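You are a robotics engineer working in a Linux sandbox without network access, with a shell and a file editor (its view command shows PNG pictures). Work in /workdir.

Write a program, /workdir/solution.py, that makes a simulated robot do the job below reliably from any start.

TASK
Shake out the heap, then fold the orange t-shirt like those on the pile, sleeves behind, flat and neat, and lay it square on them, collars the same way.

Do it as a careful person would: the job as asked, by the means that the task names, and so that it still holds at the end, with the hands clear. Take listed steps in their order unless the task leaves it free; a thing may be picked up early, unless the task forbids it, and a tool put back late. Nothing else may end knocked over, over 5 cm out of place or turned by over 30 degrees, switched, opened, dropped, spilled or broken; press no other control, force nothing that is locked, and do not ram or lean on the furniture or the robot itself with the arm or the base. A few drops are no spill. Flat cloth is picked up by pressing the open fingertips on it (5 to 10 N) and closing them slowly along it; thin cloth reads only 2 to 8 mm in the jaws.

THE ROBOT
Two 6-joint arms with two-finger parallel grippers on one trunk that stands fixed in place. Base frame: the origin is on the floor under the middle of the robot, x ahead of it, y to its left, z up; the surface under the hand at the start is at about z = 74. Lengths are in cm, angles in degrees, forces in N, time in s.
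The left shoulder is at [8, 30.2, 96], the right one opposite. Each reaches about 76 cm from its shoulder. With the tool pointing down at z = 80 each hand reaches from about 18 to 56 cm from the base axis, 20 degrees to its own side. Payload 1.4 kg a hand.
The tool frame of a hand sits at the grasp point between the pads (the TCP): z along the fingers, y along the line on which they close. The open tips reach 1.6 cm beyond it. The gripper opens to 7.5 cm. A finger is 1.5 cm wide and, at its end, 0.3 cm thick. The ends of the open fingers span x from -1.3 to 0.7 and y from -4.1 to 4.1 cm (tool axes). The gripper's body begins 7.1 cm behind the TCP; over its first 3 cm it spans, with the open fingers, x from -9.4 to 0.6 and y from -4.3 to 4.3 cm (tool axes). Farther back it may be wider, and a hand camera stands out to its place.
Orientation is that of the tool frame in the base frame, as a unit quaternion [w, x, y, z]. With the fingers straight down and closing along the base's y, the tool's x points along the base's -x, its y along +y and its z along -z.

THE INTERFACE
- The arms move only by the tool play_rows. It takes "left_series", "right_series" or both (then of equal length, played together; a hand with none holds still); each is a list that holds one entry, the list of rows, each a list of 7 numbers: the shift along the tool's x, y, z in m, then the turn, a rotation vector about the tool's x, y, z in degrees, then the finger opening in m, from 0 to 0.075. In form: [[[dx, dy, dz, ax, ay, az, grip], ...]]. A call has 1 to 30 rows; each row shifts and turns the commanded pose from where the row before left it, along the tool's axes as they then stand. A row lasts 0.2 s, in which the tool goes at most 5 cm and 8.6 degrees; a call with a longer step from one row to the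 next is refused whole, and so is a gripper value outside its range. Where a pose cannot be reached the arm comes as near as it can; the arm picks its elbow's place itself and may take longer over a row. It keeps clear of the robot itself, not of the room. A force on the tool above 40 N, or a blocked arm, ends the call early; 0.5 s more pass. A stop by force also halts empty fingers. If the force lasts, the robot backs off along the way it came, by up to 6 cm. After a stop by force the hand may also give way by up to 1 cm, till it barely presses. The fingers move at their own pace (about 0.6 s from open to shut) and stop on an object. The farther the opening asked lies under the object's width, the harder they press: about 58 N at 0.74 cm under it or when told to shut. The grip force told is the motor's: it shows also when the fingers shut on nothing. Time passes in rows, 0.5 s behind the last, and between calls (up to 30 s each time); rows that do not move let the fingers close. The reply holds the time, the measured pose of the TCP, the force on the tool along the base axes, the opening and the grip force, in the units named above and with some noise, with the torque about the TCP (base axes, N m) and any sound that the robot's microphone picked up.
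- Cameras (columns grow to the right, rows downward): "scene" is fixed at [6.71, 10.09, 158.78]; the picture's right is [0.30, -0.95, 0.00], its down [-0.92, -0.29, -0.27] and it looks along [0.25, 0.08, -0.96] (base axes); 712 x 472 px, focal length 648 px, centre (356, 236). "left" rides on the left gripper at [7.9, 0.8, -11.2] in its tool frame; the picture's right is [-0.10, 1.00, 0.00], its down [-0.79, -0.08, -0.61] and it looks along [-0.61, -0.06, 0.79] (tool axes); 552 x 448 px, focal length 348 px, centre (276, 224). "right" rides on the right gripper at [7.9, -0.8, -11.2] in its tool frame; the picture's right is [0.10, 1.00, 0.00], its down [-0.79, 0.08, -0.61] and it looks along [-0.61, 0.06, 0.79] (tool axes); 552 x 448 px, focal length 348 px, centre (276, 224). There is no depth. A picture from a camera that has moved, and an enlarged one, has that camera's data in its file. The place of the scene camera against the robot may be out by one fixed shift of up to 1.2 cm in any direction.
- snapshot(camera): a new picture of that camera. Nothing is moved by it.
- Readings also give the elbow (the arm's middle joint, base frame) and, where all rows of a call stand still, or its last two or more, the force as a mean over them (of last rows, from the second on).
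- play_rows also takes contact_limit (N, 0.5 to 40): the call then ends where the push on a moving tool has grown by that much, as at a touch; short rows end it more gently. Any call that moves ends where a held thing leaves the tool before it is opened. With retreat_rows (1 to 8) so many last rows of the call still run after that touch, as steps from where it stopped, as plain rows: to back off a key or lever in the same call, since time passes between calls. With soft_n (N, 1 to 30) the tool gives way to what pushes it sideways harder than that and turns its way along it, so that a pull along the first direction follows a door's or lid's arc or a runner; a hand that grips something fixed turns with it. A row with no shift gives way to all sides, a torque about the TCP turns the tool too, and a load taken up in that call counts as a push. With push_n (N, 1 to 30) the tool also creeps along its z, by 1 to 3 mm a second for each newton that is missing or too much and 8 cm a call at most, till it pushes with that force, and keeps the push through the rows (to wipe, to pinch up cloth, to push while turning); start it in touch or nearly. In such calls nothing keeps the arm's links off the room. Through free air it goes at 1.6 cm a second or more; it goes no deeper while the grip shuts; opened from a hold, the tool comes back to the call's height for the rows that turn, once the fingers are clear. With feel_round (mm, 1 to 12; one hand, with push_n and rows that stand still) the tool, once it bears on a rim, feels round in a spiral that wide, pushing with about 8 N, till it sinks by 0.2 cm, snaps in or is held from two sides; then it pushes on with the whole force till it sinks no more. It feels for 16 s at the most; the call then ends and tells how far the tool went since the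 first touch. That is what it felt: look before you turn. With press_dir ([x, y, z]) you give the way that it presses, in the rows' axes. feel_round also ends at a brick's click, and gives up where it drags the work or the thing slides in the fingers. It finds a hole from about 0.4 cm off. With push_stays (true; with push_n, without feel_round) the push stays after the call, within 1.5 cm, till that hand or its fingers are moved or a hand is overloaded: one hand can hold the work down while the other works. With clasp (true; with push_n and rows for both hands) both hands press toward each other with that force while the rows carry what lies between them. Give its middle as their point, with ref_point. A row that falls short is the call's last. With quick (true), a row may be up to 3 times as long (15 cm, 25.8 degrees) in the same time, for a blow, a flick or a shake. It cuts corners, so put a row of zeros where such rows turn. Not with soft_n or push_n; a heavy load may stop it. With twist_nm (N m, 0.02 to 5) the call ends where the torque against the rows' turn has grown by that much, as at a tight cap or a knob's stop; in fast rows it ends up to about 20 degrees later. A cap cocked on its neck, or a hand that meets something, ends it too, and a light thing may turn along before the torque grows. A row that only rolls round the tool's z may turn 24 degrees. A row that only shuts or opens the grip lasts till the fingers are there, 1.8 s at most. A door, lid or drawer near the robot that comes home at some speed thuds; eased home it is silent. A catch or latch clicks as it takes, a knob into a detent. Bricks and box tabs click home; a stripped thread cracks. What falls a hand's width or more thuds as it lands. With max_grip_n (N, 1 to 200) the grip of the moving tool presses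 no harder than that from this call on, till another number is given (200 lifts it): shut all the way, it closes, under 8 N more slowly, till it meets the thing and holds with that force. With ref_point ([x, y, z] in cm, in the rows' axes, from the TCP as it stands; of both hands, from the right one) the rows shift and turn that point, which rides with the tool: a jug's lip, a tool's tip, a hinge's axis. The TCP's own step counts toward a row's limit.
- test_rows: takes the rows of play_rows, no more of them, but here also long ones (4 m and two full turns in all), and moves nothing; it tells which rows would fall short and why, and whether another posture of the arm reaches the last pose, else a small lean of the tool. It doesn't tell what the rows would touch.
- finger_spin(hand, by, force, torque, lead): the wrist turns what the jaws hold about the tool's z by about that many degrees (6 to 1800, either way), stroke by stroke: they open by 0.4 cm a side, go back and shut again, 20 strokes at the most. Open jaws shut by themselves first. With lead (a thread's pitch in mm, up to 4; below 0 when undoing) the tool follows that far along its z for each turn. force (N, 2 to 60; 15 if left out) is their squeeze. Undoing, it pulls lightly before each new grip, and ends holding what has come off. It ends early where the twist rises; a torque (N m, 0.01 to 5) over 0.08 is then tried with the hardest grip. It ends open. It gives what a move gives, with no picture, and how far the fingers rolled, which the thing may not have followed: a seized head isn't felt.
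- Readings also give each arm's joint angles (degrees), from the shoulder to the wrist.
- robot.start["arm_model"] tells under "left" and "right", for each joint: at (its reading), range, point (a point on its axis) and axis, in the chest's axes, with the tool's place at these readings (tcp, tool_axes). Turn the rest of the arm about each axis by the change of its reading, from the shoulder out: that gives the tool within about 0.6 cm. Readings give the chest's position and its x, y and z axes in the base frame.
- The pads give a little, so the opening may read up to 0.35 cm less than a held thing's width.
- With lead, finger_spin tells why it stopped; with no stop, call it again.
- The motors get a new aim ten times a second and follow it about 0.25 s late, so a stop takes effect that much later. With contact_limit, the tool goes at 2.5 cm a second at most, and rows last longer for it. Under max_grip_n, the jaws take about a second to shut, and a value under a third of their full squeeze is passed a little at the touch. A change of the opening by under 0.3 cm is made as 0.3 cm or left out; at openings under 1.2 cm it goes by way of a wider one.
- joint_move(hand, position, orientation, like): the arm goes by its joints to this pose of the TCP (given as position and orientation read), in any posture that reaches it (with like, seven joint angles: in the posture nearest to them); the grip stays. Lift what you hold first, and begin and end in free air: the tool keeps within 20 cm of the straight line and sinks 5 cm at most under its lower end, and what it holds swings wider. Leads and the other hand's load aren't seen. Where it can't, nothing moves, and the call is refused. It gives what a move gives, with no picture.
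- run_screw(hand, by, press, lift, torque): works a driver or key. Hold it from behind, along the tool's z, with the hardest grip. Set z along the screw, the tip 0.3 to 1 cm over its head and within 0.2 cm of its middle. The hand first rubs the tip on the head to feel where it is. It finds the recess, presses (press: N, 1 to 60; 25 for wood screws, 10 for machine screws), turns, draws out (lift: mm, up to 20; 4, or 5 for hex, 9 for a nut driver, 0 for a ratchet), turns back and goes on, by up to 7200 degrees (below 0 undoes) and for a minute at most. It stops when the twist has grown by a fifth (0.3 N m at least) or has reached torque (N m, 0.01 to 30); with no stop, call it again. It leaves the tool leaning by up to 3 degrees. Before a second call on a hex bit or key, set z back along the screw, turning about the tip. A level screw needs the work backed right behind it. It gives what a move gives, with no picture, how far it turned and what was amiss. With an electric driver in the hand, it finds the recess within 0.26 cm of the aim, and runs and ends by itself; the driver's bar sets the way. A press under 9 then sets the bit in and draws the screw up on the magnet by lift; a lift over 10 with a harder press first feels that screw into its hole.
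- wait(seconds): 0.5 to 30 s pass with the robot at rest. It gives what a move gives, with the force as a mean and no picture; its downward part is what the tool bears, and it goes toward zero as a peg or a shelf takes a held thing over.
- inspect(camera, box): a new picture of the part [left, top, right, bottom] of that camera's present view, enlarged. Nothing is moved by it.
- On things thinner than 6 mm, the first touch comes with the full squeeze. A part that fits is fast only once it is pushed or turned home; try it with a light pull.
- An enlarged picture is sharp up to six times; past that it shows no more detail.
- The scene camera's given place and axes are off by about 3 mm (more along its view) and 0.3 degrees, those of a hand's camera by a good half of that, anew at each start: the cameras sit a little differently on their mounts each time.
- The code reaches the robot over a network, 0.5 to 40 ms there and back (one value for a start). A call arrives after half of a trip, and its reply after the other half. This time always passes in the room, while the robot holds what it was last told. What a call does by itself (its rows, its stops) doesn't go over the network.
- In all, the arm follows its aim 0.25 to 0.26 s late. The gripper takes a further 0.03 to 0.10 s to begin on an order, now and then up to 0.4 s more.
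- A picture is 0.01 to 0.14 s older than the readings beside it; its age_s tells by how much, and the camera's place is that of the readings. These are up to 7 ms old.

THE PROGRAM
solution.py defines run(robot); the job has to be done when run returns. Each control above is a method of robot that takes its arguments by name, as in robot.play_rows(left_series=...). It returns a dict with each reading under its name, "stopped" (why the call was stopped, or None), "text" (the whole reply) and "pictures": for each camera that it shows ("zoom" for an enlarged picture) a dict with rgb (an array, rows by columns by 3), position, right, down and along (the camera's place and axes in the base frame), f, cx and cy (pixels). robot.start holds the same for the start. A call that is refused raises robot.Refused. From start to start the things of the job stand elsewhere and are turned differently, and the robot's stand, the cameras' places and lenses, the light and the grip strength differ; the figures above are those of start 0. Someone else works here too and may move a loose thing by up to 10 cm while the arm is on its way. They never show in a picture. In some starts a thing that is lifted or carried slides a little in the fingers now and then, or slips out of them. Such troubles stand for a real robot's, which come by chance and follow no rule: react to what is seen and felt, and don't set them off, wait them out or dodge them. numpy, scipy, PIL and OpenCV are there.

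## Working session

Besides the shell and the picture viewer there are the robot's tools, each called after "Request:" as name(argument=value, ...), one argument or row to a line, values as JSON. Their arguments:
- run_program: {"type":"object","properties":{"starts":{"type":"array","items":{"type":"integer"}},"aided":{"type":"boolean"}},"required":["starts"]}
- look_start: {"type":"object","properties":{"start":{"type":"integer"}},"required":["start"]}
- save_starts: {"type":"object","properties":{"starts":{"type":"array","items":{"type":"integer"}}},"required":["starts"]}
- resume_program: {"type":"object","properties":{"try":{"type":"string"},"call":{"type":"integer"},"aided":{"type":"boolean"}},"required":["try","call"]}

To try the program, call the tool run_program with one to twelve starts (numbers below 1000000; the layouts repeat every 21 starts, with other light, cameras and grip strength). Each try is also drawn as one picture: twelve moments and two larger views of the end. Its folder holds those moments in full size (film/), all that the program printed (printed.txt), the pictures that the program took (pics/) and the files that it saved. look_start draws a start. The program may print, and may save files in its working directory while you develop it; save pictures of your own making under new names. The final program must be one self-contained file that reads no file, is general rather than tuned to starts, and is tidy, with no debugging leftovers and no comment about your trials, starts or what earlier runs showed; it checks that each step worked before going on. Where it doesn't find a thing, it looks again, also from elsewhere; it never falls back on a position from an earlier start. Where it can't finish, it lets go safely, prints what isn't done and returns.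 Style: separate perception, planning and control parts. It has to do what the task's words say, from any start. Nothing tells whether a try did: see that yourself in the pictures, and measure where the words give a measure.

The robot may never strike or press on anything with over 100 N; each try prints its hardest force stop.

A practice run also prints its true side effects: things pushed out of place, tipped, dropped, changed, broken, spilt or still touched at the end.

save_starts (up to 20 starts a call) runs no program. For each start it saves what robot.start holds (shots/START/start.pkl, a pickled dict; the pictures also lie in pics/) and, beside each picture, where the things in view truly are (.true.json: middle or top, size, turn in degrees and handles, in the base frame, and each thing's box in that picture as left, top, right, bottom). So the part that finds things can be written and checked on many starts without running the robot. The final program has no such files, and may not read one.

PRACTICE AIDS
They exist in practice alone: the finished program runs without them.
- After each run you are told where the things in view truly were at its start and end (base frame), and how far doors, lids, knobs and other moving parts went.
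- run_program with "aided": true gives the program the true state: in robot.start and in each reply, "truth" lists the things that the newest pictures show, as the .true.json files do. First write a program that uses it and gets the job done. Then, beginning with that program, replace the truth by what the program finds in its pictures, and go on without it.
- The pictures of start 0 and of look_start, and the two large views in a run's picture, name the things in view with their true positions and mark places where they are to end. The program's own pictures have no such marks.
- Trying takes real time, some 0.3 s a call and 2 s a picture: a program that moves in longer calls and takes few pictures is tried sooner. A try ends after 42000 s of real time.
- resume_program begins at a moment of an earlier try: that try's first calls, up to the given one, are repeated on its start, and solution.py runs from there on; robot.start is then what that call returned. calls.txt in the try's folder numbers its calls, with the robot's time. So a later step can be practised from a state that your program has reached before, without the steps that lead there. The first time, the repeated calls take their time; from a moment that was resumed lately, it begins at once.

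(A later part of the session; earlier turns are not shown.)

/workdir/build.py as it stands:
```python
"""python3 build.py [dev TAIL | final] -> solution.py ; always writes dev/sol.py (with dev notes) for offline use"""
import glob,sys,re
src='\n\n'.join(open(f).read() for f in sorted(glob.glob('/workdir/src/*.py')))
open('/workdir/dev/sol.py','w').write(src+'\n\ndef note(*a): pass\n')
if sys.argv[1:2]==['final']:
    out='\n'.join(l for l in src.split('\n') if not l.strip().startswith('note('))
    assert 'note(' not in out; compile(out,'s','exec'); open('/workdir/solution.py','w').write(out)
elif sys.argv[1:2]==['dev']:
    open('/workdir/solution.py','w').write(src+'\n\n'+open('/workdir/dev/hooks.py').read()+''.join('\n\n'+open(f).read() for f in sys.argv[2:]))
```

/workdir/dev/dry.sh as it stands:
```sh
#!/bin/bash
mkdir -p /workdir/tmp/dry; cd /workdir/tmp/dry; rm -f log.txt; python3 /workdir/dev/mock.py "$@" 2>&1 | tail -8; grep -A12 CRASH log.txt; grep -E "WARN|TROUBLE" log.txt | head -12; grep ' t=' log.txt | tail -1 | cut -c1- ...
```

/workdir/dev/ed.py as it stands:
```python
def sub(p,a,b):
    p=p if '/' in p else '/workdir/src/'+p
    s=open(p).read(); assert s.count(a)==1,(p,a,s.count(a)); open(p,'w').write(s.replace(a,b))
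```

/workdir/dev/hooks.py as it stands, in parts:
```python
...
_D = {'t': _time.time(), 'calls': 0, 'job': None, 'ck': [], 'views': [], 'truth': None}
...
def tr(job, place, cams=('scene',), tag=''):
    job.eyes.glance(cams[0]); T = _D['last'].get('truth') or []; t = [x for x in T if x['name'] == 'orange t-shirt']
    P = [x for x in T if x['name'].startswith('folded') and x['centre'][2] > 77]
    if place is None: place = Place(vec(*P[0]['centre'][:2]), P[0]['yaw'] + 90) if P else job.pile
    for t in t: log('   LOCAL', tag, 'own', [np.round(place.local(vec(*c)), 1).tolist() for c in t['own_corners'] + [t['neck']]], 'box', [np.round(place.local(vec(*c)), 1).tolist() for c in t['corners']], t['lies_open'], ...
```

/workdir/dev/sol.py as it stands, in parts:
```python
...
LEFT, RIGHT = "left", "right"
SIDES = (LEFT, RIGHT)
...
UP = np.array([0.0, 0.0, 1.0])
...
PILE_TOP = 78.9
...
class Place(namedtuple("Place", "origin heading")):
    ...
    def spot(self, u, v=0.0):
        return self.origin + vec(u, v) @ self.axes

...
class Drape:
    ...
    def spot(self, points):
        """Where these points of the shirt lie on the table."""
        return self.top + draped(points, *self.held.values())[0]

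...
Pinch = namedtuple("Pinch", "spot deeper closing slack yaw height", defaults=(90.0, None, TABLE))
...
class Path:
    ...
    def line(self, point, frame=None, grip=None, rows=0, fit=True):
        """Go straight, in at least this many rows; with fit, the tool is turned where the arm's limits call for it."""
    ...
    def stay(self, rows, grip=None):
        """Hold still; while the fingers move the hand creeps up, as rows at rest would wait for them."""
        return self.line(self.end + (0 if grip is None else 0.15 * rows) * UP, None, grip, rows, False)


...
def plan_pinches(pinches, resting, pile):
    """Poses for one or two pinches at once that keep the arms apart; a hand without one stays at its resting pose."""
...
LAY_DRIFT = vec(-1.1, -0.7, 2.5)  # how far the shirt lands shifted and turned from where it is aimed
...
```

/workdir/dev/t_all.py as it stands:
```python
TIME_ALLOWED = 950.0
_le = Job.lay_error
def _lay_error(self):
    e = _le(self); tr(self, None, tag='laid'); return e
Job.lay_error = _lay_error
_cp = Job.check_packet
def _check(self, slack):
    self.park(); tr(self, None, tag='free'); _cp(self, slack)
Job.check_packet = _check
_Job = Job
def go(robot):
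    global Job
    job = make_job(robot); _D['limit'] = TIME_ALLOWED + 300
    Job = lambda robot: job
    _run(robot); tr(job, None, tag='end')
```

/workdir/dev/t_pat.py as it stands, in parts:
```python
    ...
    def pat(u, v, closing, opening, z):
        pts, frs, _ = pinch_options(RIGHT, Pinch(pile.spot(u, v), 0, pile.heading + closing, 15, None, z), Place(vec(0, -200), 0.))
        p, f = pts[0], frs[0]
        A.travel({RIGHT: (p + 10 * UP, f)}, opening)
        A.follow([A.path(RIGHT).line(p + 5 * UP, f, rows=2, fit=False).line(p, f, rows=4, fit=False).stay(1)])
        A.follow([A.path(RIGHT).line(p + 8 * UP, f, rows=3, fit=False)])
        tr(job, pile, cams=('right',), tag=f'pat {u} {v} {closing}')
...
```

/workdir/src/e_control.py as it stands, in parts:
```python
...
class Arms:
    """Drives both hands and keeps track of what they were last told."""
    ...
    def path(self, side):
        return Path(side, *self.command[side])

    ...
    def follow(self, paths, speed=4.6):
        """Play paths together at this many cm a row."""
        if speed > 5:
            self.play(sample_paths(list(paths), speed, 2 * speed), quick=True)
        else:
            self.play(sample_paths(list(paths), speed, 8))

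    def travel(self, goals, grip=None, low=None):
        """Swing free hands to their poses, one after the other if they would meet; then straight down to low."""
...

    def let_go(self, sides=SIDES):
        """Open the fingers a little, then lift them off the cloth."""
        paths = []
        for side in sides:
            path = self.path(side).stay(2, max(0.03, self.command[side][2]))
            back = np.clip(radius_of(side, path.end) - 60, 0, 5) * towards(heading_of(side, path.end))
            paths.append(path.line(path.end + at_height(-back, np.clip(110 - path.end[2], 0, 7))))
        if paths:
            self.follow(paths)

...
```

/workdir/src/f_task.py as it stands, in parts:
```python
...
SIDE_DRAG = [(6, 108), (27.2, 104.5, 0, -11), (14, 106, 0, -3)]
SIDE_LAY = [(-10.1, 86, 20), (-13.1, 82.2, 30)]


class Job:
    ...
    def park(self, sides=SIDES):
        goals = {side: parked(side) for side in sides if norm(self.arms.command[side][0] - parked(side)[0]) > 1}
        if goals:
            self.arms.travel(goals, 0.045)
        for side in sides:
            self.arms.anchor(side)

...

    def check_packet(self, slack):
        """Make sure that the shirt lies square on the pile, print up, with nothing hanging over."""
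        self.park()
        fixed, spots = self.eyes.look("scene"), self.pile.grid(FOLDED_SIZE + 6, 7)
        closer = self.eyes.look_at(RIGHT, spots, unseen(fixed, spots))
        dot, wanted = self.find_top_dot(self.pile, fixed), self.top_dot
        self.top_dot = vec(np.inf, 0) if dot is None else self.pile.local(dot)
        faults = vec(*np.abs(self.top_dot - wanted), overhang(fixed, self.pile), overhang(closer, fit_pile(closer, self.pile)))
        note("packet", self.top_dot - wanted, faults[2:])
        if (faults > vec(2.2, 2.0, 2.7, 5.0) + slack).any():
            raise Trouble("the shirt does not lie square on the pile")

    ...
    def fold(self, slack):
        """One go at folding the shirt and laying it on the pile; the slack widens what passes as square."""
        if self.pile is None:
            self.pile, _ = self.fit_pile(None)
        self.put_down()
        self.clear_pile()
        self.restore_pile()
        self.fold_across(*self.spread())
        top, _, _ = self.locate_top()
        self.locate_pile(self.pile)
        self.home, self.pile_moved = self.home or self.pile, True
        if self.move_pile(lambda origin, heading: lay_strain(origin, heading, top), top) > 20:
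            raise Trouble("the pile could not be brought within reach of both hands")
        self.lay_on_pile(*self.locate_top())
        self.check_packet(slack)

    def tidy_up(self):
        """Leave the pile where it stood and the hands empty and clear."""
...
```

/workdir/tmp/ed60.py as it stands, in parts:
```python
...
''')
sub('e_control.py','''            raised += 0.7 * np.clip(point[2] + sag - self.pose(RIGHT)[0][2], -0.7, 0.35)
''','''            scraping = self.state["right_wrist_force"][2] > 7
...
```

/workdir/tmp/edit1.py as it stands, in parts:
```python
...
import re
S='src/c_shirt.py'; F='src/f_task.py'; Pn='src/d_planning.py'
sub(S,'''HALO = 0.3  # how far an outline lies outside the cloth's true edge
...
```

Request:
resume_program(
  try="054_start109",
  call=182,
  aided=true,
)

```text
start 109: the program ran to its end; ended at 350 s after 43 calls; force stops 0; side effects: shirt board was pushed out of place; picture: runs/057_start109/film.png
truly, at the start (base frame, cm): orange t-shirt middle [32.4, 16.3, 78.6], its own corners (two of the hem, then the upper outer ends) [[42.2, 12.1, 74.2], [39.0, 14.0, 74.1], [42.0, 20.3, 77.0], [41.9, 18.9, 74.4]], the middle of its top edge [26.6, 18.4, 81.9], 12% lying open
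truly, at the end (base frame, cm): orange t-shirt middle [52.9, -30.1, 80.2], its own corners (two of the hem, then the upper outer ends) [[63.9, -35.0, 79.1], [53.4, -42.2, 79.1], [52.9, -30.9, 79.0], [62.9, -26.0, 79.0]], the middle of its top edge [66.4, -40.7, 77.8], 26% lying open; folded orange t-shirt middle [52.3, -27.3, 77.9], turned -126.0 degrees; folded orange t-shirt middle [52.1, -26.4, 76.0], turned -128.0 degrees; shirt board middle [52.3, -27.0, 74.5], turned -127.0 degrees
```

```bash
cd /workdir; grep -n "LOCAL\|\[pat\|\[\]\|CRASH\|TROUBLE" runs/057_start109/log.txt | sed 's/own.*box/box/' | cut -c1-200; ls runs/057_start109/pics | grep png | tr '\n' ' '
```

```text
3:   LOCAL start box [[12.1, -16.6], [13.1, 13.0], [-19.3, 12.7], [-18.5, -15.8]] 0.31 83.1
5:#3 [pat] 13s t=310.8 | r [ 44.7 -10.   81.7] e[0.1 0.2 1.8] 2d F[1 1 6] g4.95
6:#4 [pat] 12s t=312.0 | r [ 44.6 -10.1  86.7] e[ 0.   0.1 -1.2] 1d F[ 0  0 -2] g4.95
8:   LOCAL pat -16 10 90 box [[12.1, -16.6], [13.1, 13.0], [-18.5, 13.7], [-18.5, -15.8]] 0.31 82.0
10:#7 [pat] 11s t=315.1 | r [ 32.4 -27.5  80.8] e[ 0.1 -0.3  0.9] 0d F[-1 -1  4] g4.95
11:#8 [pat] 13s t=316.3 | r [ 32.7 -27.5  87.4] e[ 0.4 -0.3 -0.5] 0d F[ 0  0 -2] g4.95
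13:   LOCAL pat -16 -11 90 box [[12.1, -16.5], [13.1, 13.0], [-18.5, 13.8], [-18.4, -16.3]] 0.31 82.0
15:#11 [pat] 12s t=319.6 | r [ 50.4 -42.   81.1] e[ 0.1 -0.5  1.5] 1d F[ 0 -1  3] g4.95
16:#12 [pat] 14s t=320.9 | r [ 50.8 -42.1  88. ] e[ 0.5 -0.6  0.4] 2d F[-8  1 -2] g4.95
18:   LOCAL pat 7 -12 90 box [[12.1, -16.0], [13.1, 13.0], [-18.5, 13.7], [-18.3, -16.4]] 0.31 82.0
20:#15 [pat] 10s t=323.9 | r [ 40.8 -34.6  80.9] e[ 0.2 -0.2  1.3] 0d F[-1  0  5] g4.95
21:#16 [pat] 14s t=325.0 | r [ 41.  -34.6  87. ] e[ 0.4 -0.2 -0.6] 0d F[ 0 -1 -1] g4.95
23:   LOCAL pat -5 -12 90 box [[12.1, -16.1], [13.1, 13.0], [-18.5, 13.7], [-18.3, -16.5]] 0.31 81.9
25:#19 [pat] 10s t=328.2 | r [ 49.5 -13.5  81.5] e[0.1 0.2 1.9] 1d F[-1  0  4] g4.95
26:#20 [pat] 12s t=329.3 | r [ 49.5 -13.6  86.4] e[ 0.1  0.1 -1.2] 1d F[ 0  0 -2] g4.95
28:   LOCAL pat -10 10 90 box [[12.1, -16.1], [13.1, 13.0], [-18.5, 13.7], [-18.3, -16.5]] 0.31 82.0
30:#23 [pat] 13s t=332.2 | r [ 55.5 -18.3  81.7] e[-0.1 -0.1  2.1] 0d F[2 2 6] g4.96
31:#24 [pat] 13s t=333.3 | r [ 56.5 -18.1  88.3] e[1.  0.  0.7] 2d F[-5 -2 -1] g4.95
33:   LOCAL pat -2 10 90 box [[12.1, -16.1], [13.2, 13.0], [-18.5, 13.7], [-18.3, -16.5]] 0.31 82.0
35:#27 [pat] 9s t=336.3 | r [ 50.3 -30.5  81.2] e[ 0.3 -0.4  1.6] 1d F[0 0 2] g4.96
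36:#28 [pat] 13s t=337.4 | r [ 50.4 -30.4  86.4] e[ 0.4 -0.4 -1.2] 1d F[ 2  0 -2] g4.95
38:   LOCAL pat 0 -3 90 box [[12.1, -16.1], [13.2, 13.0], [-18.5, 13.7], [-18.3, -16.5]] 0.31 82.0
42:   LOCAL after all box [[12.1, -16.1], [13.2, 13.0], [-18.5, 13.7], [-18.3, -16.5]] 0.31 82.0
44:#34 [] 6s t=342.8 | r [ 44.8 -26.7  81.5] e[ 0.1 -0.3  1. ] 1d F[-1 -1  3] g7.5
45:#35 [] 20s t=344.1 | r [ 48.3 -29.   81.4] e[-0.5  0.2  0.9] 0d F[-7  0  1] g7.5
46:#36 [] 21s t=345.4 | r [ 52.1 -31.8  81.5] e[-0.7  0.4  0.9] 1d F[-9  1  1] g7.48
47:#37 [] 21s t=346.8 | r [ 56.6 -34.8  81.6] e[-0.2  0.4  1.1] 1d F[-10   1   1] g7.5
53:   LOCAL after stroke box [[16.3, -14.2], [18.1, 12.8], [-10.9, 10.8], [-14.0, -11.0]] 0.26 85.9
219_left.png 220_scene.png 224_right.png 228_right.png 232_right.png 237_right.png 241_right.png 245_right.png 249_right.png 251_right.png 252_right.png 261_right.png 262_zoom.png 263_right.png 
```

```bash
cd /workdir; cat > tmp/ed61.py <<'E'
import sys; sys.path.insert(0,'/workdir/dev')
from ed import sub
F='f_task.py'
sub(F,"SIDE_LAY = [(-10.1, 86, 20), (-13.1, 82.2, 30)]\n","SIDE_LAY = [(-10.1, 86, 20), (-13.1, 82.2, 30)]\nPATS = [(7, -11), (-16, -10.5), (-16, 10.5)]  # where on the pile the folds tend to stand up\n")
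sub(F,'''    def check_packet(self, slack):''','''    def pat_down(self):
        """Press the laid shirt's folds flat."""
        self.park([LEFT])
        for u, v in PATS:
            touch = Pinch(self.pile.spot(u, v), None, self.pile.heading + 90, 15, height=PILE_TOP - 0.6)
            self.arms.pat(RIGHT, *plan_pinches({RIGHT: touch}, self.arms.command, self.pile)[RIGHT])

    def check_packet(self, slack):''')
sub(F,'''        self.check_packet(slack)

''','''        self.pat_down()
        self.check_packet(slack)

''')
sub('e_control.py','''    def let_go(self, sides=SIDES):''','''    def pat(self, side, point, frame):
        """Come straight down on cloth with the fingers apart, and lift them again."""
        self.travel({side: (point + 11 * UP, frame)}, 0.05, {side: (point + 5 * UP, frame)})
        self.follow([self.path(side).line(point, rows=4, fit=False).stay(1).line(point + 9 * UP, rows=3)])

    def let_go(self, sides=SIDES):''')
E
python3 tmp/ed61.py; python3 - <<'E'
s=open('/workdir/dev/t_all.py').read()
s=s.replace("TIME_ALLOWED = 950.0","TIME_ALLOWED = 650.0")
s=s.replace("_Job = Job\n","""_pat = Arms.pat
def _pat2(self, *a):
    tr(_D['job'], None, cams=('right',), tag='prepat'); _pat(self, *a)
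Arms.pat = _pat2
_Job = Job
""")
open('/workdir/dev/t_all.py','w').write(s)
E
cat dev/dry.sh; cat tmp/fake4.py; ls shots | head -30; ls start0/pics
```

```text
#!/bin/bash
mkdir -p /workdir/tmp/dry; cd /workdir/tmp/dry; rm -f log.txt; python3 /workdir/dev/mock.py "$@" 2>&1 | tail -8; grep -A12 CRASH log.txt; grep -E "WARN|TROUBLE" log.txt | head -12; grep ' t=' log.txt | tail -1 | cut -c1-60
_S={'pile':Place(*true_pile(START)),'spans':[55,76,62,43,69,76,62,43,43],'dots':[None,1],'hem':[1,1,1],'held':[((54,33.5),(0,23.2)),((54,33.5),(0,23.2)),((0,23.2),(54,-33.5)),((54,33.5),(54,-33.5)),((0,23.2),(66,0)),((0,23.2),(66,0)),((0,23.2),(54,-33.5)),((54,33.5),(54,-33.5)),((54,33.5),(54,-33.5))],'err':[vec(1.5,-2,4)]}
find_pile=lambda views,guess,search:(guess or _S['pile'],1.0)
hand_error=lambda *a:(vec(0,0,0),vec(1.2,-.8))
overhang=lambda *a:0
def _taut(self,ridge,place,h):
    r=Ridge(_S['spans'].pop(0)/2); self.carry(r.way(place,[(0,h)])); return r
Arms.tauten=_taut
class Outline:
    def __init__(s,views,pile,height=0):
        a=np.radians(np.arange(0,360,10)); s.rim=s.spots=vec(42,12)+12*np.stack([np.cos(a),np.sin(a)],1); s.by_table=np.ones(36,bool)&(START%2==1); s.views=views
    def tip(s,d,near=None): return near if near is not None else vec(33,22 if len(_S['spans'])%2 else 8) if d[0]<-.9 else vec(34,0)+10*d*vec(0,1)*(d[1]>0)
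    def inward(s,spot): return unit(vec(50,16)-spot) if abs(spot[1])>.1 else vec(0,1)
    def hem(s): return (vec(31,39),vec(32,-6)) if _S['hem'].pop(0) else None
    def body(s,place): return place,46.4
    def top_half(s,place): return place.moved(-2.5),36.5,-23,23
def find_dot(views,near,h):
    if _S['dots'] and _S['dots'].pop(0) is None: return None
    return near+vec(2.7,0)*(h<74.5)
knit_heading=lambda v,near,h: near.heading+(_S['err'].pop()[2] if h>80 and _S['err'] else 0)

def _drape(s,outline,top,span):
    l,r=map(np.array,_S['held'].pop(0)); s.held={LEFT:l,RIGHT:r}; s.top=top; s.by_shoulders=min(l[0],r[0])>36; note('drape',l,r,top)
Drape.__init__=_drape
0
1
10
11
12
13
14
15
16
17
18
19
2
20
21
22
23
24
25
26
27
28
29
3
30
31
32
33
34
35
000_left.json
000_left.png
000_right.json
000_right.png
000_scene.json
000_scene.png
```

```bash
cd /workdir; python3 build.py dev dev/t_all.py; for s in 3 18 10; do bash dev/dry.sh $s /workdir/tmp/fake4.py; echo; done; grep -n "hover\|pat<" tmp/dry/log.txt | tail -12 | cut -c1-200
```

```text
WARN clearance let_go<lay_on_pile<fold 1.4
#158 [travel<park<tidy_up] 0s t=254.9 | r [ 18.2 -53.  100. 

#210 [travel<park<tidy_up] 0s t=293.7 | r [ 18.2 -53.  100. 

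#177 [travel<park<tidy_up] 0s t=280.2 | r [ 18.2 -53.  100. 

178:#126 [travel<hover<pinch] 0s t=203.3 | l [27.7 24.8 77.5] e[-0. -0.  0.] 0d F[0 0 0] g7.000000000000001 | r [45.8 10.1 77.3] e[-0.  0.  0.] 0d F[0 1 0] g7.000000000000001
180:   hover l [28.  24.4] c52 yaw -59 lean 15 shift [ 1.2 -0.8]
182:   hover r [46.7  9.8] c62 yaw -21 lean 38 shift [ 1.2 -0.8]
185:#131 [travel<hover<pinch] 0s t=210.4 | l [28.4 24.3 77.2] e[-0. -0.  0.] 0d F[0 0 0] g7.000000000000001 | r [45.  10.7 77. ] e[-0.  0.  0.] 0d F[0 1 0] g7.000000000000001
187:   hover l [28.7 23.8] c52 yaw -60 lean 23 shift [ 1.2 -0.8]
189:   hover r [45.9 10.4] c62 yaw -20 lean 37 shift [ 1.2 -0.8]
203:#145 [travel<pat<_pat2] 0s t=238.7 | r [ 62.3 -26.1  84.7] e[ 0.  0. -0.] 0d F[0 1 0] g5.0
204:#146 [pat<_pat2<pat_down] 0s t=240.8 | r [ 62.3 -26.1  88.7] e[ 0.  0. -0.] 0d F[0 1 0] g5.0
206:#148 [travel<pat<_pat2] 0s t=242.5 | r [ 40.3 -23.2  84.9] e[ 0.  0. -0.] 0d F[0 1 0] g5.0
207:#149 [pat<_pat2<pat_down] 0s t=244.6 | r [ 40.3 -23.2  88.9] e[ 0.  0. -0.] 0d F[0 1 0] g5.0
209:#151 [travel<pat<_pat2] 0s t=246.3 | r [42.6 -2.3 84.9] e[ 0.  0. -0.] 0d F[0 1 0] g5.0
210:#152 [pat<_pat2<pat_down] 0s t=248.4 | r [42.6 -2.3 88.9] e[ 0.  0. -0.] 0d F[0 1 0] g5.0
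```

```bash
cd /workdir; rm -rf src_058; cp -r src src_058
```

```text
(no output)
```

Request:
run_program(
  starts=[113,114,115,116,118,119,120,121,122,123,124,125],
  aided=true,
)

```text
start 113: the program ran to its end; ended at 396 s after 242 calls; force stops 0; side effects: none; picture: runs/058_start113/film.png
truly, at the start (base frame, cm): orange t-shirt middle [27.6, 20.5, 78.1], its own corners (two of the hem, then the upper outer ends) [[37.1, 21.8, 74.9], [26.8, 18.3, 74.1], [36.3, 31.2, 74.8], [35.2, 14.1, 74.1]], the middle of its top edge [17.0, 23.9, 74.4], 12% lying open; folded orange t-shirt middle [42.7, -32.8, 77.9], turned -85.0 degrees; folded orange t-shirt middle [42.1, -32.3, 76.0], turned -88.0 degrees; shirt board middle [42.6, -32.6, 74.5], turned -86.0 degrees
truly, at the end (base frame, cm): orange t-shirt middle [39.1, -30.7, 80.1], its own corners (two of the hem, then the upper outer ends) [[46.3, -28.9, 80.2], [51.7, -35.3, 79.2], [48.3, -29.7, 79.6], [41.4, -34.1, 79.4]], the middle of its top edge [57.7, -27.6, 79.1], 30% lying open; folded orange t-shirt middle [43.0, -32.3, 77.9], turned -85.0 degrees; folded orange t-shirt middle [42.3, -31.8, 76.0], turned -88.0 degrees; shirt board middle [42.8, -32.1, 74.5], turned -86.0 degrees
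truly, parts that move: left curtain slides from 0 (shut) to 806 (open) mm: 644.6 at the start, 644.6 to 644.6 on the way, 644.6 at the end
This go failed: the shirt does not lie square on the pile
Not done: the shirt does not lie neatly folded on the pile

start 114: the program ran to its end; ended at 650 s after 425 calls; force stops 0; side effects: none; picture: runs/058_start114/film.png
truly, at the start (base frame, cm): orange t-shirt middle [31.6, 17.6, 78.6], its own corners (two of the hem, then the upper outer ends) [[21.8, 21.9, 74.2], [25.0, 20.0, 74.1], [22.0, 13.7, 77.0], [22.1, 15.0, 74.4]], the middle of its top edge [37.4, 15.5, 81.9], 12% lying open
truly, at the end (base frame, cm): orange t-shirt middle [46.8, 32.8, 77.1], its own corners (two of the hem, then the upper outer ends) [[43.1, 39.9, 82.9], [38.0, 38.7, 74.1], [52.7, 11.3, 75.5], [49.6, 48.5, 75.4]], the middle of its top edge [63.0, 32.8, 74.2], 26% lying open; folded orange t-shirt middle [49.4, -35.4, 77.9], turned -109.0 degrees; folded orange t-shirt middle [49.0, -34.7, 76.0], turned -111.0 degrees; shirt board middle [49.4, -35.1, 74.5], turned -110.0 degrees
This go failed: the shirt would not lie flat
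Not done: the shirt does not lie neatly folded on the pile

start 115: the program ran to its end; ended at 393 s after 232 calls; force stops 0; side effects: none; picture: runs/058_start115/film.png
truly, at the start (base frame, cm): orange t-shirt middle [37.6, 20.5, 78.1], its own corners (two of the hem, then the upper outer ends) [[47.1, 21.8, 74.9], [36.8, 18.3, 74.1], [46.3, 31.2, 74.8], [45.2, 14.1, 74.1]], the middle of its top edge [27.0, 23.9, 74.4], 12% lying open; folded orange t-shirt middle [58.8, -26.4, 77.9], turned -70.0 degrees; folded orange t-shirt middle [58.1, -26.1, 76.0], turned -72.0 degrees; shirt board middle [58.6, -26.3, 74.5], turned -71.0 degrees
truly, at the end (base frame, cm): orange t-shirt middle [46.5, 9.9, 74.8], its own corners (two of the hem, then the upper outer ends) [[66.9, 23.8, 74.2], [37.9, -12.0, 74.2], [39.9, -13.4, 76.9], [74.3, 28.8, 74.3]], the middle of its top edge [57.5, -3.9, 74.1], 52% lying open
This go failed: the pile could not be brought within reach of both hands
Not done: the shirt does not lie neatly folded on the pile

start 116: the program ran to its end; ended at 426 s after 251 calls; force stops 0; side effects: none; picture: runs/058_start116/film.png
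truly, at the start (base frame, cm): orange t-shirt middle [32.4, 16.4, 78.6], its own corners (two of the hem, then the upper outer ends) [[42.2, 12.1, 74.2], [39.0, 14.0, 74.1], [42.0, 20.3, 77.0], [41.9, 18.9, 74.4]], the middle of its top edge [26.6, 18.5, 81.9], 12% lying open; folded orange t-shirt middle [43.7, -33.4, 77.9], turned -98.0 degrees; folded orange t-shirt middle [43.2, -32.8, 76.0], turned -101.0 degrees; shirt board middle [43.6, -33.2, 74.5], turned -99.0 degrees
truly, at the end (base frame, cm): orange t-shirt middle [41.2, -32.8, 79.9], its own corners (two of the hem, then the upper outer ends) [[45.4, -31.9, 79.8], [49.8, -47.6, 79.9], [51.3, -36.0, 79.0], [41.4, -33.8, 79.0]], the middle of its top edge [61.6, -33.0, 79.1], 32% lying open; folded orange t-shirt middle [44.6, -33.4, 77.9], turned -96.0 degrees; folded orange t-shirt middle [44.0, -32.8, 76.0], turned -99.0 degrees; shirt board middle [44.4, -33.2, 74.5], turned -97.0 degrees
truly, parts that move: left curtain slides from 0 (shut) to 806 (open) mm: 644.6 at the start, 644.6 to 644.6 on the way, 644.6 at the end

start 118: the program ran to its end; ended at 243 s after 163 calls; force stops 0; side effects: shirt board was pushed out of place; picture: runs/058_start118/film.png
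truly, at the start (base frame, cm): orange t-shirt middle [31.6, 22.6, 78.6], its own corners (two of the hem, then the upper outer ends) [[21.8, 26.9, 74.2], [25.0, 25.0, 74.1], [22.0, 18.7, 77.0], [22.1, 20.1, 74.4]], the middle of its top edge [37.4, 20.5, 81.9], 12% lying open; folded orange t-shirt middle [43.3, -31.9, 77.9], turned -79.0 degrees; folded orange t-shirt middle [42.6, -31.5, 76.0], turned -82.0 degrees; shirt board middle [43.2, -31.7, 74.5], turned -81.0 degrees
truly, at the end (base frame, cm): orange t-shirt middle [37.6, -15.3, 80.1], its own corners (two of the hem, then the upper outer ends) [[45.9, -17.4, 80.1], [46.0, -26.0, 79.9], [46.3, -18.7, 79.7], [39.7, -18.3, 79.0]], the middle of its top edge [56.5, -21.0, 79.1], 32% lying open; folded orange t-shirt middle [41.2, -16.6, 76.0], turned -111.0 degrees; folded orange t-shirt middle [41.6, -17.3, 77.9], turned -109.0 degrees; shirt board middle [41.5, -17.0, 74.5], turned -110.0 degrees
truly, parts that move: left curtain slides from 0 (shut) to 806 (open) mm: 644.6 at the start, 644.6 to 644.6 on the way, 644.6 at the end
While tidying up: a move ended early: out of reach
While tidying up: a move ended early: out of reach
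While tidying up: a move ended early: out of reach
Not done: the pile is not back in its place

start 119: the program ran to its end; ended at 683 s after 431 calls; force stops 0; side effects: none; picture: runs/058_start119/film.png
truly, at the start (base frame, cm): orange t-shirt middle [27.6, 20.5, 78.1], its own corners (two of the hem, then the upper outer ends) [[37.1, 21.8, 74.9], [26.8, 18.3, 74.1], [36.3, 31.2, 74.8], [35.2, 14.1, 74.1]], the middle of its top edge [17.0, 23.9, 74.4], 12% lying open; folded orange t-shirt middle [42.6, -34.0, 77.9], turned -81.0 degrees; folded orange t-shirt middle [41.9, -33.6, 76.0], turned -83.0 degrees
truly, at the end (base frame, cm): orange t-shirt middle [44.3, 18.0, 77.1], its own corners (two of the hem, then the upper outer ends) [[47.5, 46.7, 75.9], [34.8, 22.6, 74.2], [47.7, 8.9, 83.4], [35.7, 29.0, 74.1]], the middle of its top edge [37.8, 9.7, 76.7], 19% lying open; folded orange t-shirt middle [42.6, -34.0, 77.9], turned -81.0 degrees; folded orange t-shirt middle [41.9, -33.6, 76.0], turned -83.0 degrees; shirt board middle [42.4, -33.8, 74.5], turned -82.0 degrees
truly, parts that move: left curtain slides from 0 (shut) to 806 (open) mm: 644.6 at the start, 644.6 to 644.6 on the way, 644.6 at the end
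This go failed: the hem was not found
Not done: the shirt does not lie neatly folded on the pile

start 120: the program ran to its end; ended at 351 s after 221 calls; force stops 0; side effects: none; picture: runs/058_start120/film.png
truly, at the start (base frame, cm): orange t-shirt middle [32.4, 16.3, 78.6], its own corners (two of the hem, then the upper outer ends) [[42.2, 12.1, 74.2], [39.0, 14.0, 74.1], [42.0, 20.3, 77.0], [41.9, 18.9, 74.4]], the middle of its top edge [26.6, 18.4, 81.9], 12% lying open
truly, at the end (base frame, cm): orange t-shirt middle [48.8, 27.5, 74.6], its own corners (two of the hem, then the upper outer ends) [[76.6, 32.1, 74.2], [44.6, -2.7, 74.3], [42.1, 2.6, 76.0], [67.3, 46.4, 74.1]], the middle of its top edge [64.6, 19.7, 74.8], 51% lying open; folded orange t-shirt middle [49.1, -33.3, 77.9], turned -99.0 degrees; folded orange t-shirt middle [48.6, -32.6, 76.0], turned -101.0 degrees; shirt board middle [49.0, -33.0, 74.5], turned -100.0 degrees
truly, parts that move: brown carton left bottom flap turns from 90 (shut) to 0 (open) degrees: 0 at the start, 0 to 0 on the way, 0 at the end; brown carton front bottom flap turns from 90 (shut) to 0 (open) degrees: 0 at the start, 0 to 0 on the way, 0 at the end; brown carton left wall turns from 90 (shut) to 0 (open) degrees: 2 at the start, 2 to 2 on the way, 2 at the end
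This go failed: the fold across is not neat
Not done: the shirt does not lie neatly folded on the pile

start 121: the program ran to its end; ended at 257 s after 185 calls; force stops 0; side effects: none; picture: runs/058_start121/film.png
truly, at the start (base frame, cm): orange t-shirt middle [32.6, 15.5, 78.1], its own corners (two of the hem, then the upper outer ends) [[42.1, 16.8, 74.9], [31.8, 13.3, 74.1], [41.3, 26.2, 74.8], [40.2, 9.1, 74.1]], the middle of its top edge [22.0, 18.9, 74.4], 12% lying open; folded orange t-shirt middle [49.9, -31.1, 77.9], turned -70.0 degrees; folded orange t-shirt middle [49.2, -30.8, 76.0], turned -73.0 degrees
truly, at the end (base frame, cm): orange t-shirt middle [48.5, -30.9, 79.9], its own corners (two of the hem, then the upper outer ends) [[58.0, -20.0, 79.1], [61.8, -33.7, 79.5], [54.2, -29.2, 79.1], [50.3, -30.2, 79.0]], the middle of its top edge [65.1, -25.2, 79.1], 31% lying open
truly, parts that move: left curtain slides from 0 (shut) to 806 (open) mm: 644.6 at the start, 644.6 to 644.6 on the way, 644.6 at the end

start 122: the program ran to its end; ended at 529 s after 348 calls; force stops 0; side effects: none; picture: runs/058_start122/film.png
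truly, at the start (base frame, cm): orange t-shirt middle [27.6, 20.5, 78.1], its own corners (two of the hem, then the upper outer ends) [[37.1, 21.8, 74.9], [26.8, 18.3, 74.1], [36.3, 31.2, 74.8], [35.2, 14.1, 74.1]], the middle of its top edge [17.0, 23.9, 74.4], 12% lying open
truly, at the end (base frame, cm): orange t-shirt middle [40.6, -35.4, 79.9], its own corners (two of the hem, then the upper outer ends) [[51.4, -35.1, 79.1], [51.9, -44.3, 79.1], [46.6, -36.9, 79.7], [43.9, -34.1, 79.0]], the middle of its top edge [59.0, -36.6, 79.1], 31% lying open; folded orange t-shirt middle [43.1, -35.9, 77.9], turned -99.0 degrees; folded orange t-shirt middle [42.6, -35.3, 76.0], turned -101.0 degrees; shirt board middle [43.0, -35.7, 74.5], turned -100.0 degrees
truly, parts that move: left curtain slides from 0 (shut) to 806 (open) mm: 644.6 at the start, 644.6 to 644.6 on the way, 644.6 at the end

start 123: the program ran to its end; ended at 403 s after 248 calls; force stops 0; side effects: none; picture: runs/058_start123/film.png
truly, at the start (base frame, cm): orange t-shirt middle [27.6, 15.5, 78.1], its own corners (two of the hem, then the upper outer ends) [[37.1, 16.8, 74.9], [26.8, 13.3, 74.1], [36.3, 26.2, 74.8], [35.2, 9.1, 74.1]], the middle of its top edge [17.0, 18.9, 74.4], 12% lying open; folded orange t-shirt middle [39.6, -36.6, 77.9], turned -77.0 degrees; folded orange t-shirt middle [38.9, -36.1, 76.0], turned -80.0 degrees; shirt board middle [39.4, -36.4, 74.5], turned -78.0 degrees
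truly, at the end (base frame, cm): orange t-shirt middle [36.7, -36.6, 79.9], its own corners (two of the hem, then the upper outer ends) [[43.7, -35.1, 80.0], [44.1, -44.4, 79.5], [46.3, -38.0, 79.0], [39.2, -36.2, 79.2]], the middle of its top edge [56.7, -35.3, 79.1], 32% lying open; folded orange t-shirt middle [40.2, -36.0, 77.9], turned -91.0 degrees; folded orange t-shirt middle [39.6, -35.5, 76.0], turned -94.0 degrees; shirt board middle [40.1, -35.8, 74.5], turned -92.0 degrees
truly, parts that move: left curtain slides from 0 (shut) to 806 (open) mm: 644.6 at the start, 644.6 to 644.6 on the way, 644.6 at the end
This go failed: the shirt does not lie square on the pile
Not done: the shirt does not lie neatly folded on the pile

start 124: the program ran to its end; ended at 262 s after 156 calls; force stops 0; side effects: none; picture: runs/058_start124/film.png
truly, at the start (base frame, cm): orange t-shirt middle [31.4, 23.5, 78.1], its own corners (two of the hem, then the upper outer ends) [[21.9, 22.2, 74.9], [32.2, 25.7, 74.1], [22.7, 12.8, 74.8], [23.8, 29.9, 74.1]], the middle of its top edge [42.0, 20.1, 74.4], 12% lying open; folded orange t-shirt middle [46.2, -31.5, 77.9], turned -66.0 degrees; folded orange t-shirt middle [45.4, -31.3, 76.0], turned -68.0 degrees; shirt board middle [45.9, -31.4, 74.5], turned -67.0 degrees
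truly, at the end (base frame, cm): orange t-shirt middle [42.8, -32.0, 80.1], its own corners (two of the hem, then the upper outer ends) [[50.2, -25.3, 79.1], [52.5, -35.7, 80.3], [50.0, -26.7, 79.3], [46.1, -29.6, 79.0]], the middle of its top edge [59.3, -21.8, 79.1], 30% lying open; folded orange t-shirt middle [46.6, -30.0, 77.9], turned -63.0 degrees; folded orange t-shirt middle [45.8, -29.8, 76.0], turned -65.0 degrees; shirt board middle [46.3, -29.8, 74.5], turned -64.0 degrees

start 125: the program ran to its end; ended at 409 s after 253 calls; force stops 0; side effects: none; picture: runs/058_start125/film.png
truly, at the start (base frame, cm): orange t-shirt middle [32.4, 16.3, 78.6], its own corners (two of the hem, then the upper outer ends) [[42.2, 12.1, 74.2], [39.0, 14.0, 74.1], [42.0, 20.3, 77.0], [41.9, 18.9, 74.4]], the middle of its top edge [26.6, 18.4, 81.9], 12% lying open
truly, at the end (base frame, cm): orange t-shirt middle [41.9, -34.0, 79.9], its own corners (two of the hem, then the upper outer ends) [[49.2, -34.6, 79.1], [54.0, -43.2, 79.2], [48.0, -37.1, 79.5], [45.2, -32.2, 79.0]], the middle of its top edge [60.2, -34.9, 79.1], 31% lying open; folded orange t-shirt middle [46.0, -34.9, 77.9], turned -97.0 degrees; folded orange t-shirt middle [45.5, -34.3, 76.0], turned -100.0 degrees; shirt board middle [45.9, -34.6, 74.5], turned -99.0 degrees
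truly, parts that move: left curtain slides from 0 (shut) to 806 (open) mm: 644.6 at the start, 644.6 to 644.6 on the way, 644.6 at the end
This go failed: the shirt does not lie square on the pile
Not done: the shirt does not lie neatly folded on the pile
```

```bash
cd /workdir; cat dev/brief.py; python3 tmp/held.py 058 | cut -c1-700
```

```text
"python3 dev/brief.py RUNPREFIX [starts] : the gist of logs"
import sys,glob,re
for d in sorted(glob.glob(f'/workdir/runs/{sys.argv[1]}_start*'),key=lambda d:int(d.split('start')[1])):
    if sys.argv[2:] and d.split('start')[1] not in sys.argv[2:]: continue
    out=[]; t=''; seen=set()
    for l in open(d+'/log.txt'):
        m=re.search(r' t=([\d.]+)',l)
        if l.startswith('#'):
            if m: t=m.group(1).split('.')[0]
            if 'whip<fling' in l: out.append(f'FLING@{t}')
            if 'carry<turn_round' in l and not out[-1].startswith('TURN'): out.append(f'TURN@{t}')
            if 'whip<shake' in l: out.append('shake')
            continue
        w=l.split()
        if not w: continue
        l=' '.join(w).replace('array','').replace('np.float64','')
        if w[0]=='taut': out.append(f'S{float(w[2]):.0f}')
        elif w[0]=='landed': out.append(f'l{float(w[1]):.0f}')
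        elif w[0]=='hem': out.append('hem-' if w[1]=='None' else f'HEM{w[-1]}')
        elif w[0]=='hover': out.append(w[1].upper())
        elif w[0] in('spread','half','TROUBLE','TIME','CRASH','push','LOCAL','packet','laid','side','anchored') and w[1]!='cost': out.append(f'\n    @{t} '+l[:230].replace('a move ended early: ','')+';')
        elif w[0]=='WARN' and l[:30] not in seen: seen.add(l[:30]); out.append('['+l[5:70]+']')
        elif 'Error' in l: out.append(l)
    print('==',d.split('start')[1],' '.join(out))
113 [-,Sa11] [Hb3,-] (Hb4,Sa6) (Sb3,Sa6) DOWN0.89
        [Ha1,-] (Ha1,N4) (Ha1,Sb3) (Sa2,Sb2) UP0.87
       
114 [-,N9] [Ha5,-] (Ha6,Sb1) (Sa2,Sb1) UP0.92
        [Ha2,-] (Ha2,Sb0) (Sa2,Sb1) UP0.92
        [Ha2,-] (Ha2,Sb1) (Sa2,Sb1) UP0.92
        [Ha2,-] (Ha2,Sb6) (Sa2,Sb6) UP0.88
        [Ha1,-] (Ha1,Sb9) (Hb2,Sb10) (Hb2,Sa4) (Sb2,Sa4) DOWN0.90
        [Ha2,-] (Ha2,Sb8) (Sa2,Sb8) UP0.89
       
115 [-,Sa12] [Ha2,-] (Ha2,N8) (Sa1,N8) [Ha18,-] [-,Sb1] (Ha5,Sb1) [Ha8,-] (Ha7,N1) [-,N1] (Ha7,N1) [Sa2,-] (Sa2,Sb3) UP0.90
       
116 [-,Ha9] [Hb16,-] (Hb12,Sa2) (Sb2,Sa2) DOWN0.91
        [Ha1,-] (Ha1,N3) (Ha2,Sb2) (Sa2,Sb2) UP0.92
       
118 [-,N9] [Ha9,-] (Ha8,Sb1) (Sa2,Sb1) UP0.91
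       
119 [-,Sa11] [Sb2,-] (Sb2,Sa4) [-,Sa4] (Hb9,Sa4) (Sb2,Sa4) DOWN0.90
        [-,Ha11] [-,Ha13] (Sb3,Ha11) [-,Ha13] (Sb2,Ha9) [-,Ha13] (Sb2,Ha11) (Sb2,Sa2) [-,Sa2] (Sb1,Sa2) DOWN0.87
        [Ha1,-] (Ha1,N1) (Ha1,Sb1) (Sa2,Sb1) UP0.88
        [Ha1,-] (Ha1,Sb8) (Hb1,Sb7) [Hb1,-] (Hb1,Sb3)
120 [-,Ha17] [Sb4,-] (Sb6,Sa3) [-,Sa3] (Sb8,Sa3) DOWN0.88
        [Ha2,-] (Ha2,N3) (Ha2,Sb1) [-,Sb0] (Ha1,Sb1) (Sa3,Sb1) UP0.89
       
121 [-,Sa15] [Ha2,-] (Ha2,Sb7) (Sa2,Sb8) UP0.91
       
122 [-,Sa14] [Sb3,-] (Sb3,Sa2) [-,Sa2] (Hb7,Sa3) (Sb1,Sa2) DOWN0.88
        [Ha1,-] (Ha1,N6) (Ha1,Sb2) (Sa1,Sb2) UP0.87
        [Ha2,-] (Ha2,Sb1) (Sa2,Sb1) UP0.89
       
123 [-,Sa13] [Hb11,-] (Ha10,Sa7) (Sb2,Sa9) DOWN0.88
        [Ha3,-] (Ha3,N3) (Ha3,Sb3) (Sa2,Sb3) UP0.89
       
124 [-,Sb6] [Ha1,-] (Ha1,Sb2) (Sa1,Sb1) UP0.91
       
125 [-,Ha10] [Sb2,-] (Sb2,Ha9) [-,Ha10] (Sb1,Ha9) (Sb1,Sa2) DOWN0.86
        [Ha1,-] (Ha1,N7) (Ha1,Sb1) (Sa3,Sb1) UP0.89
       
```

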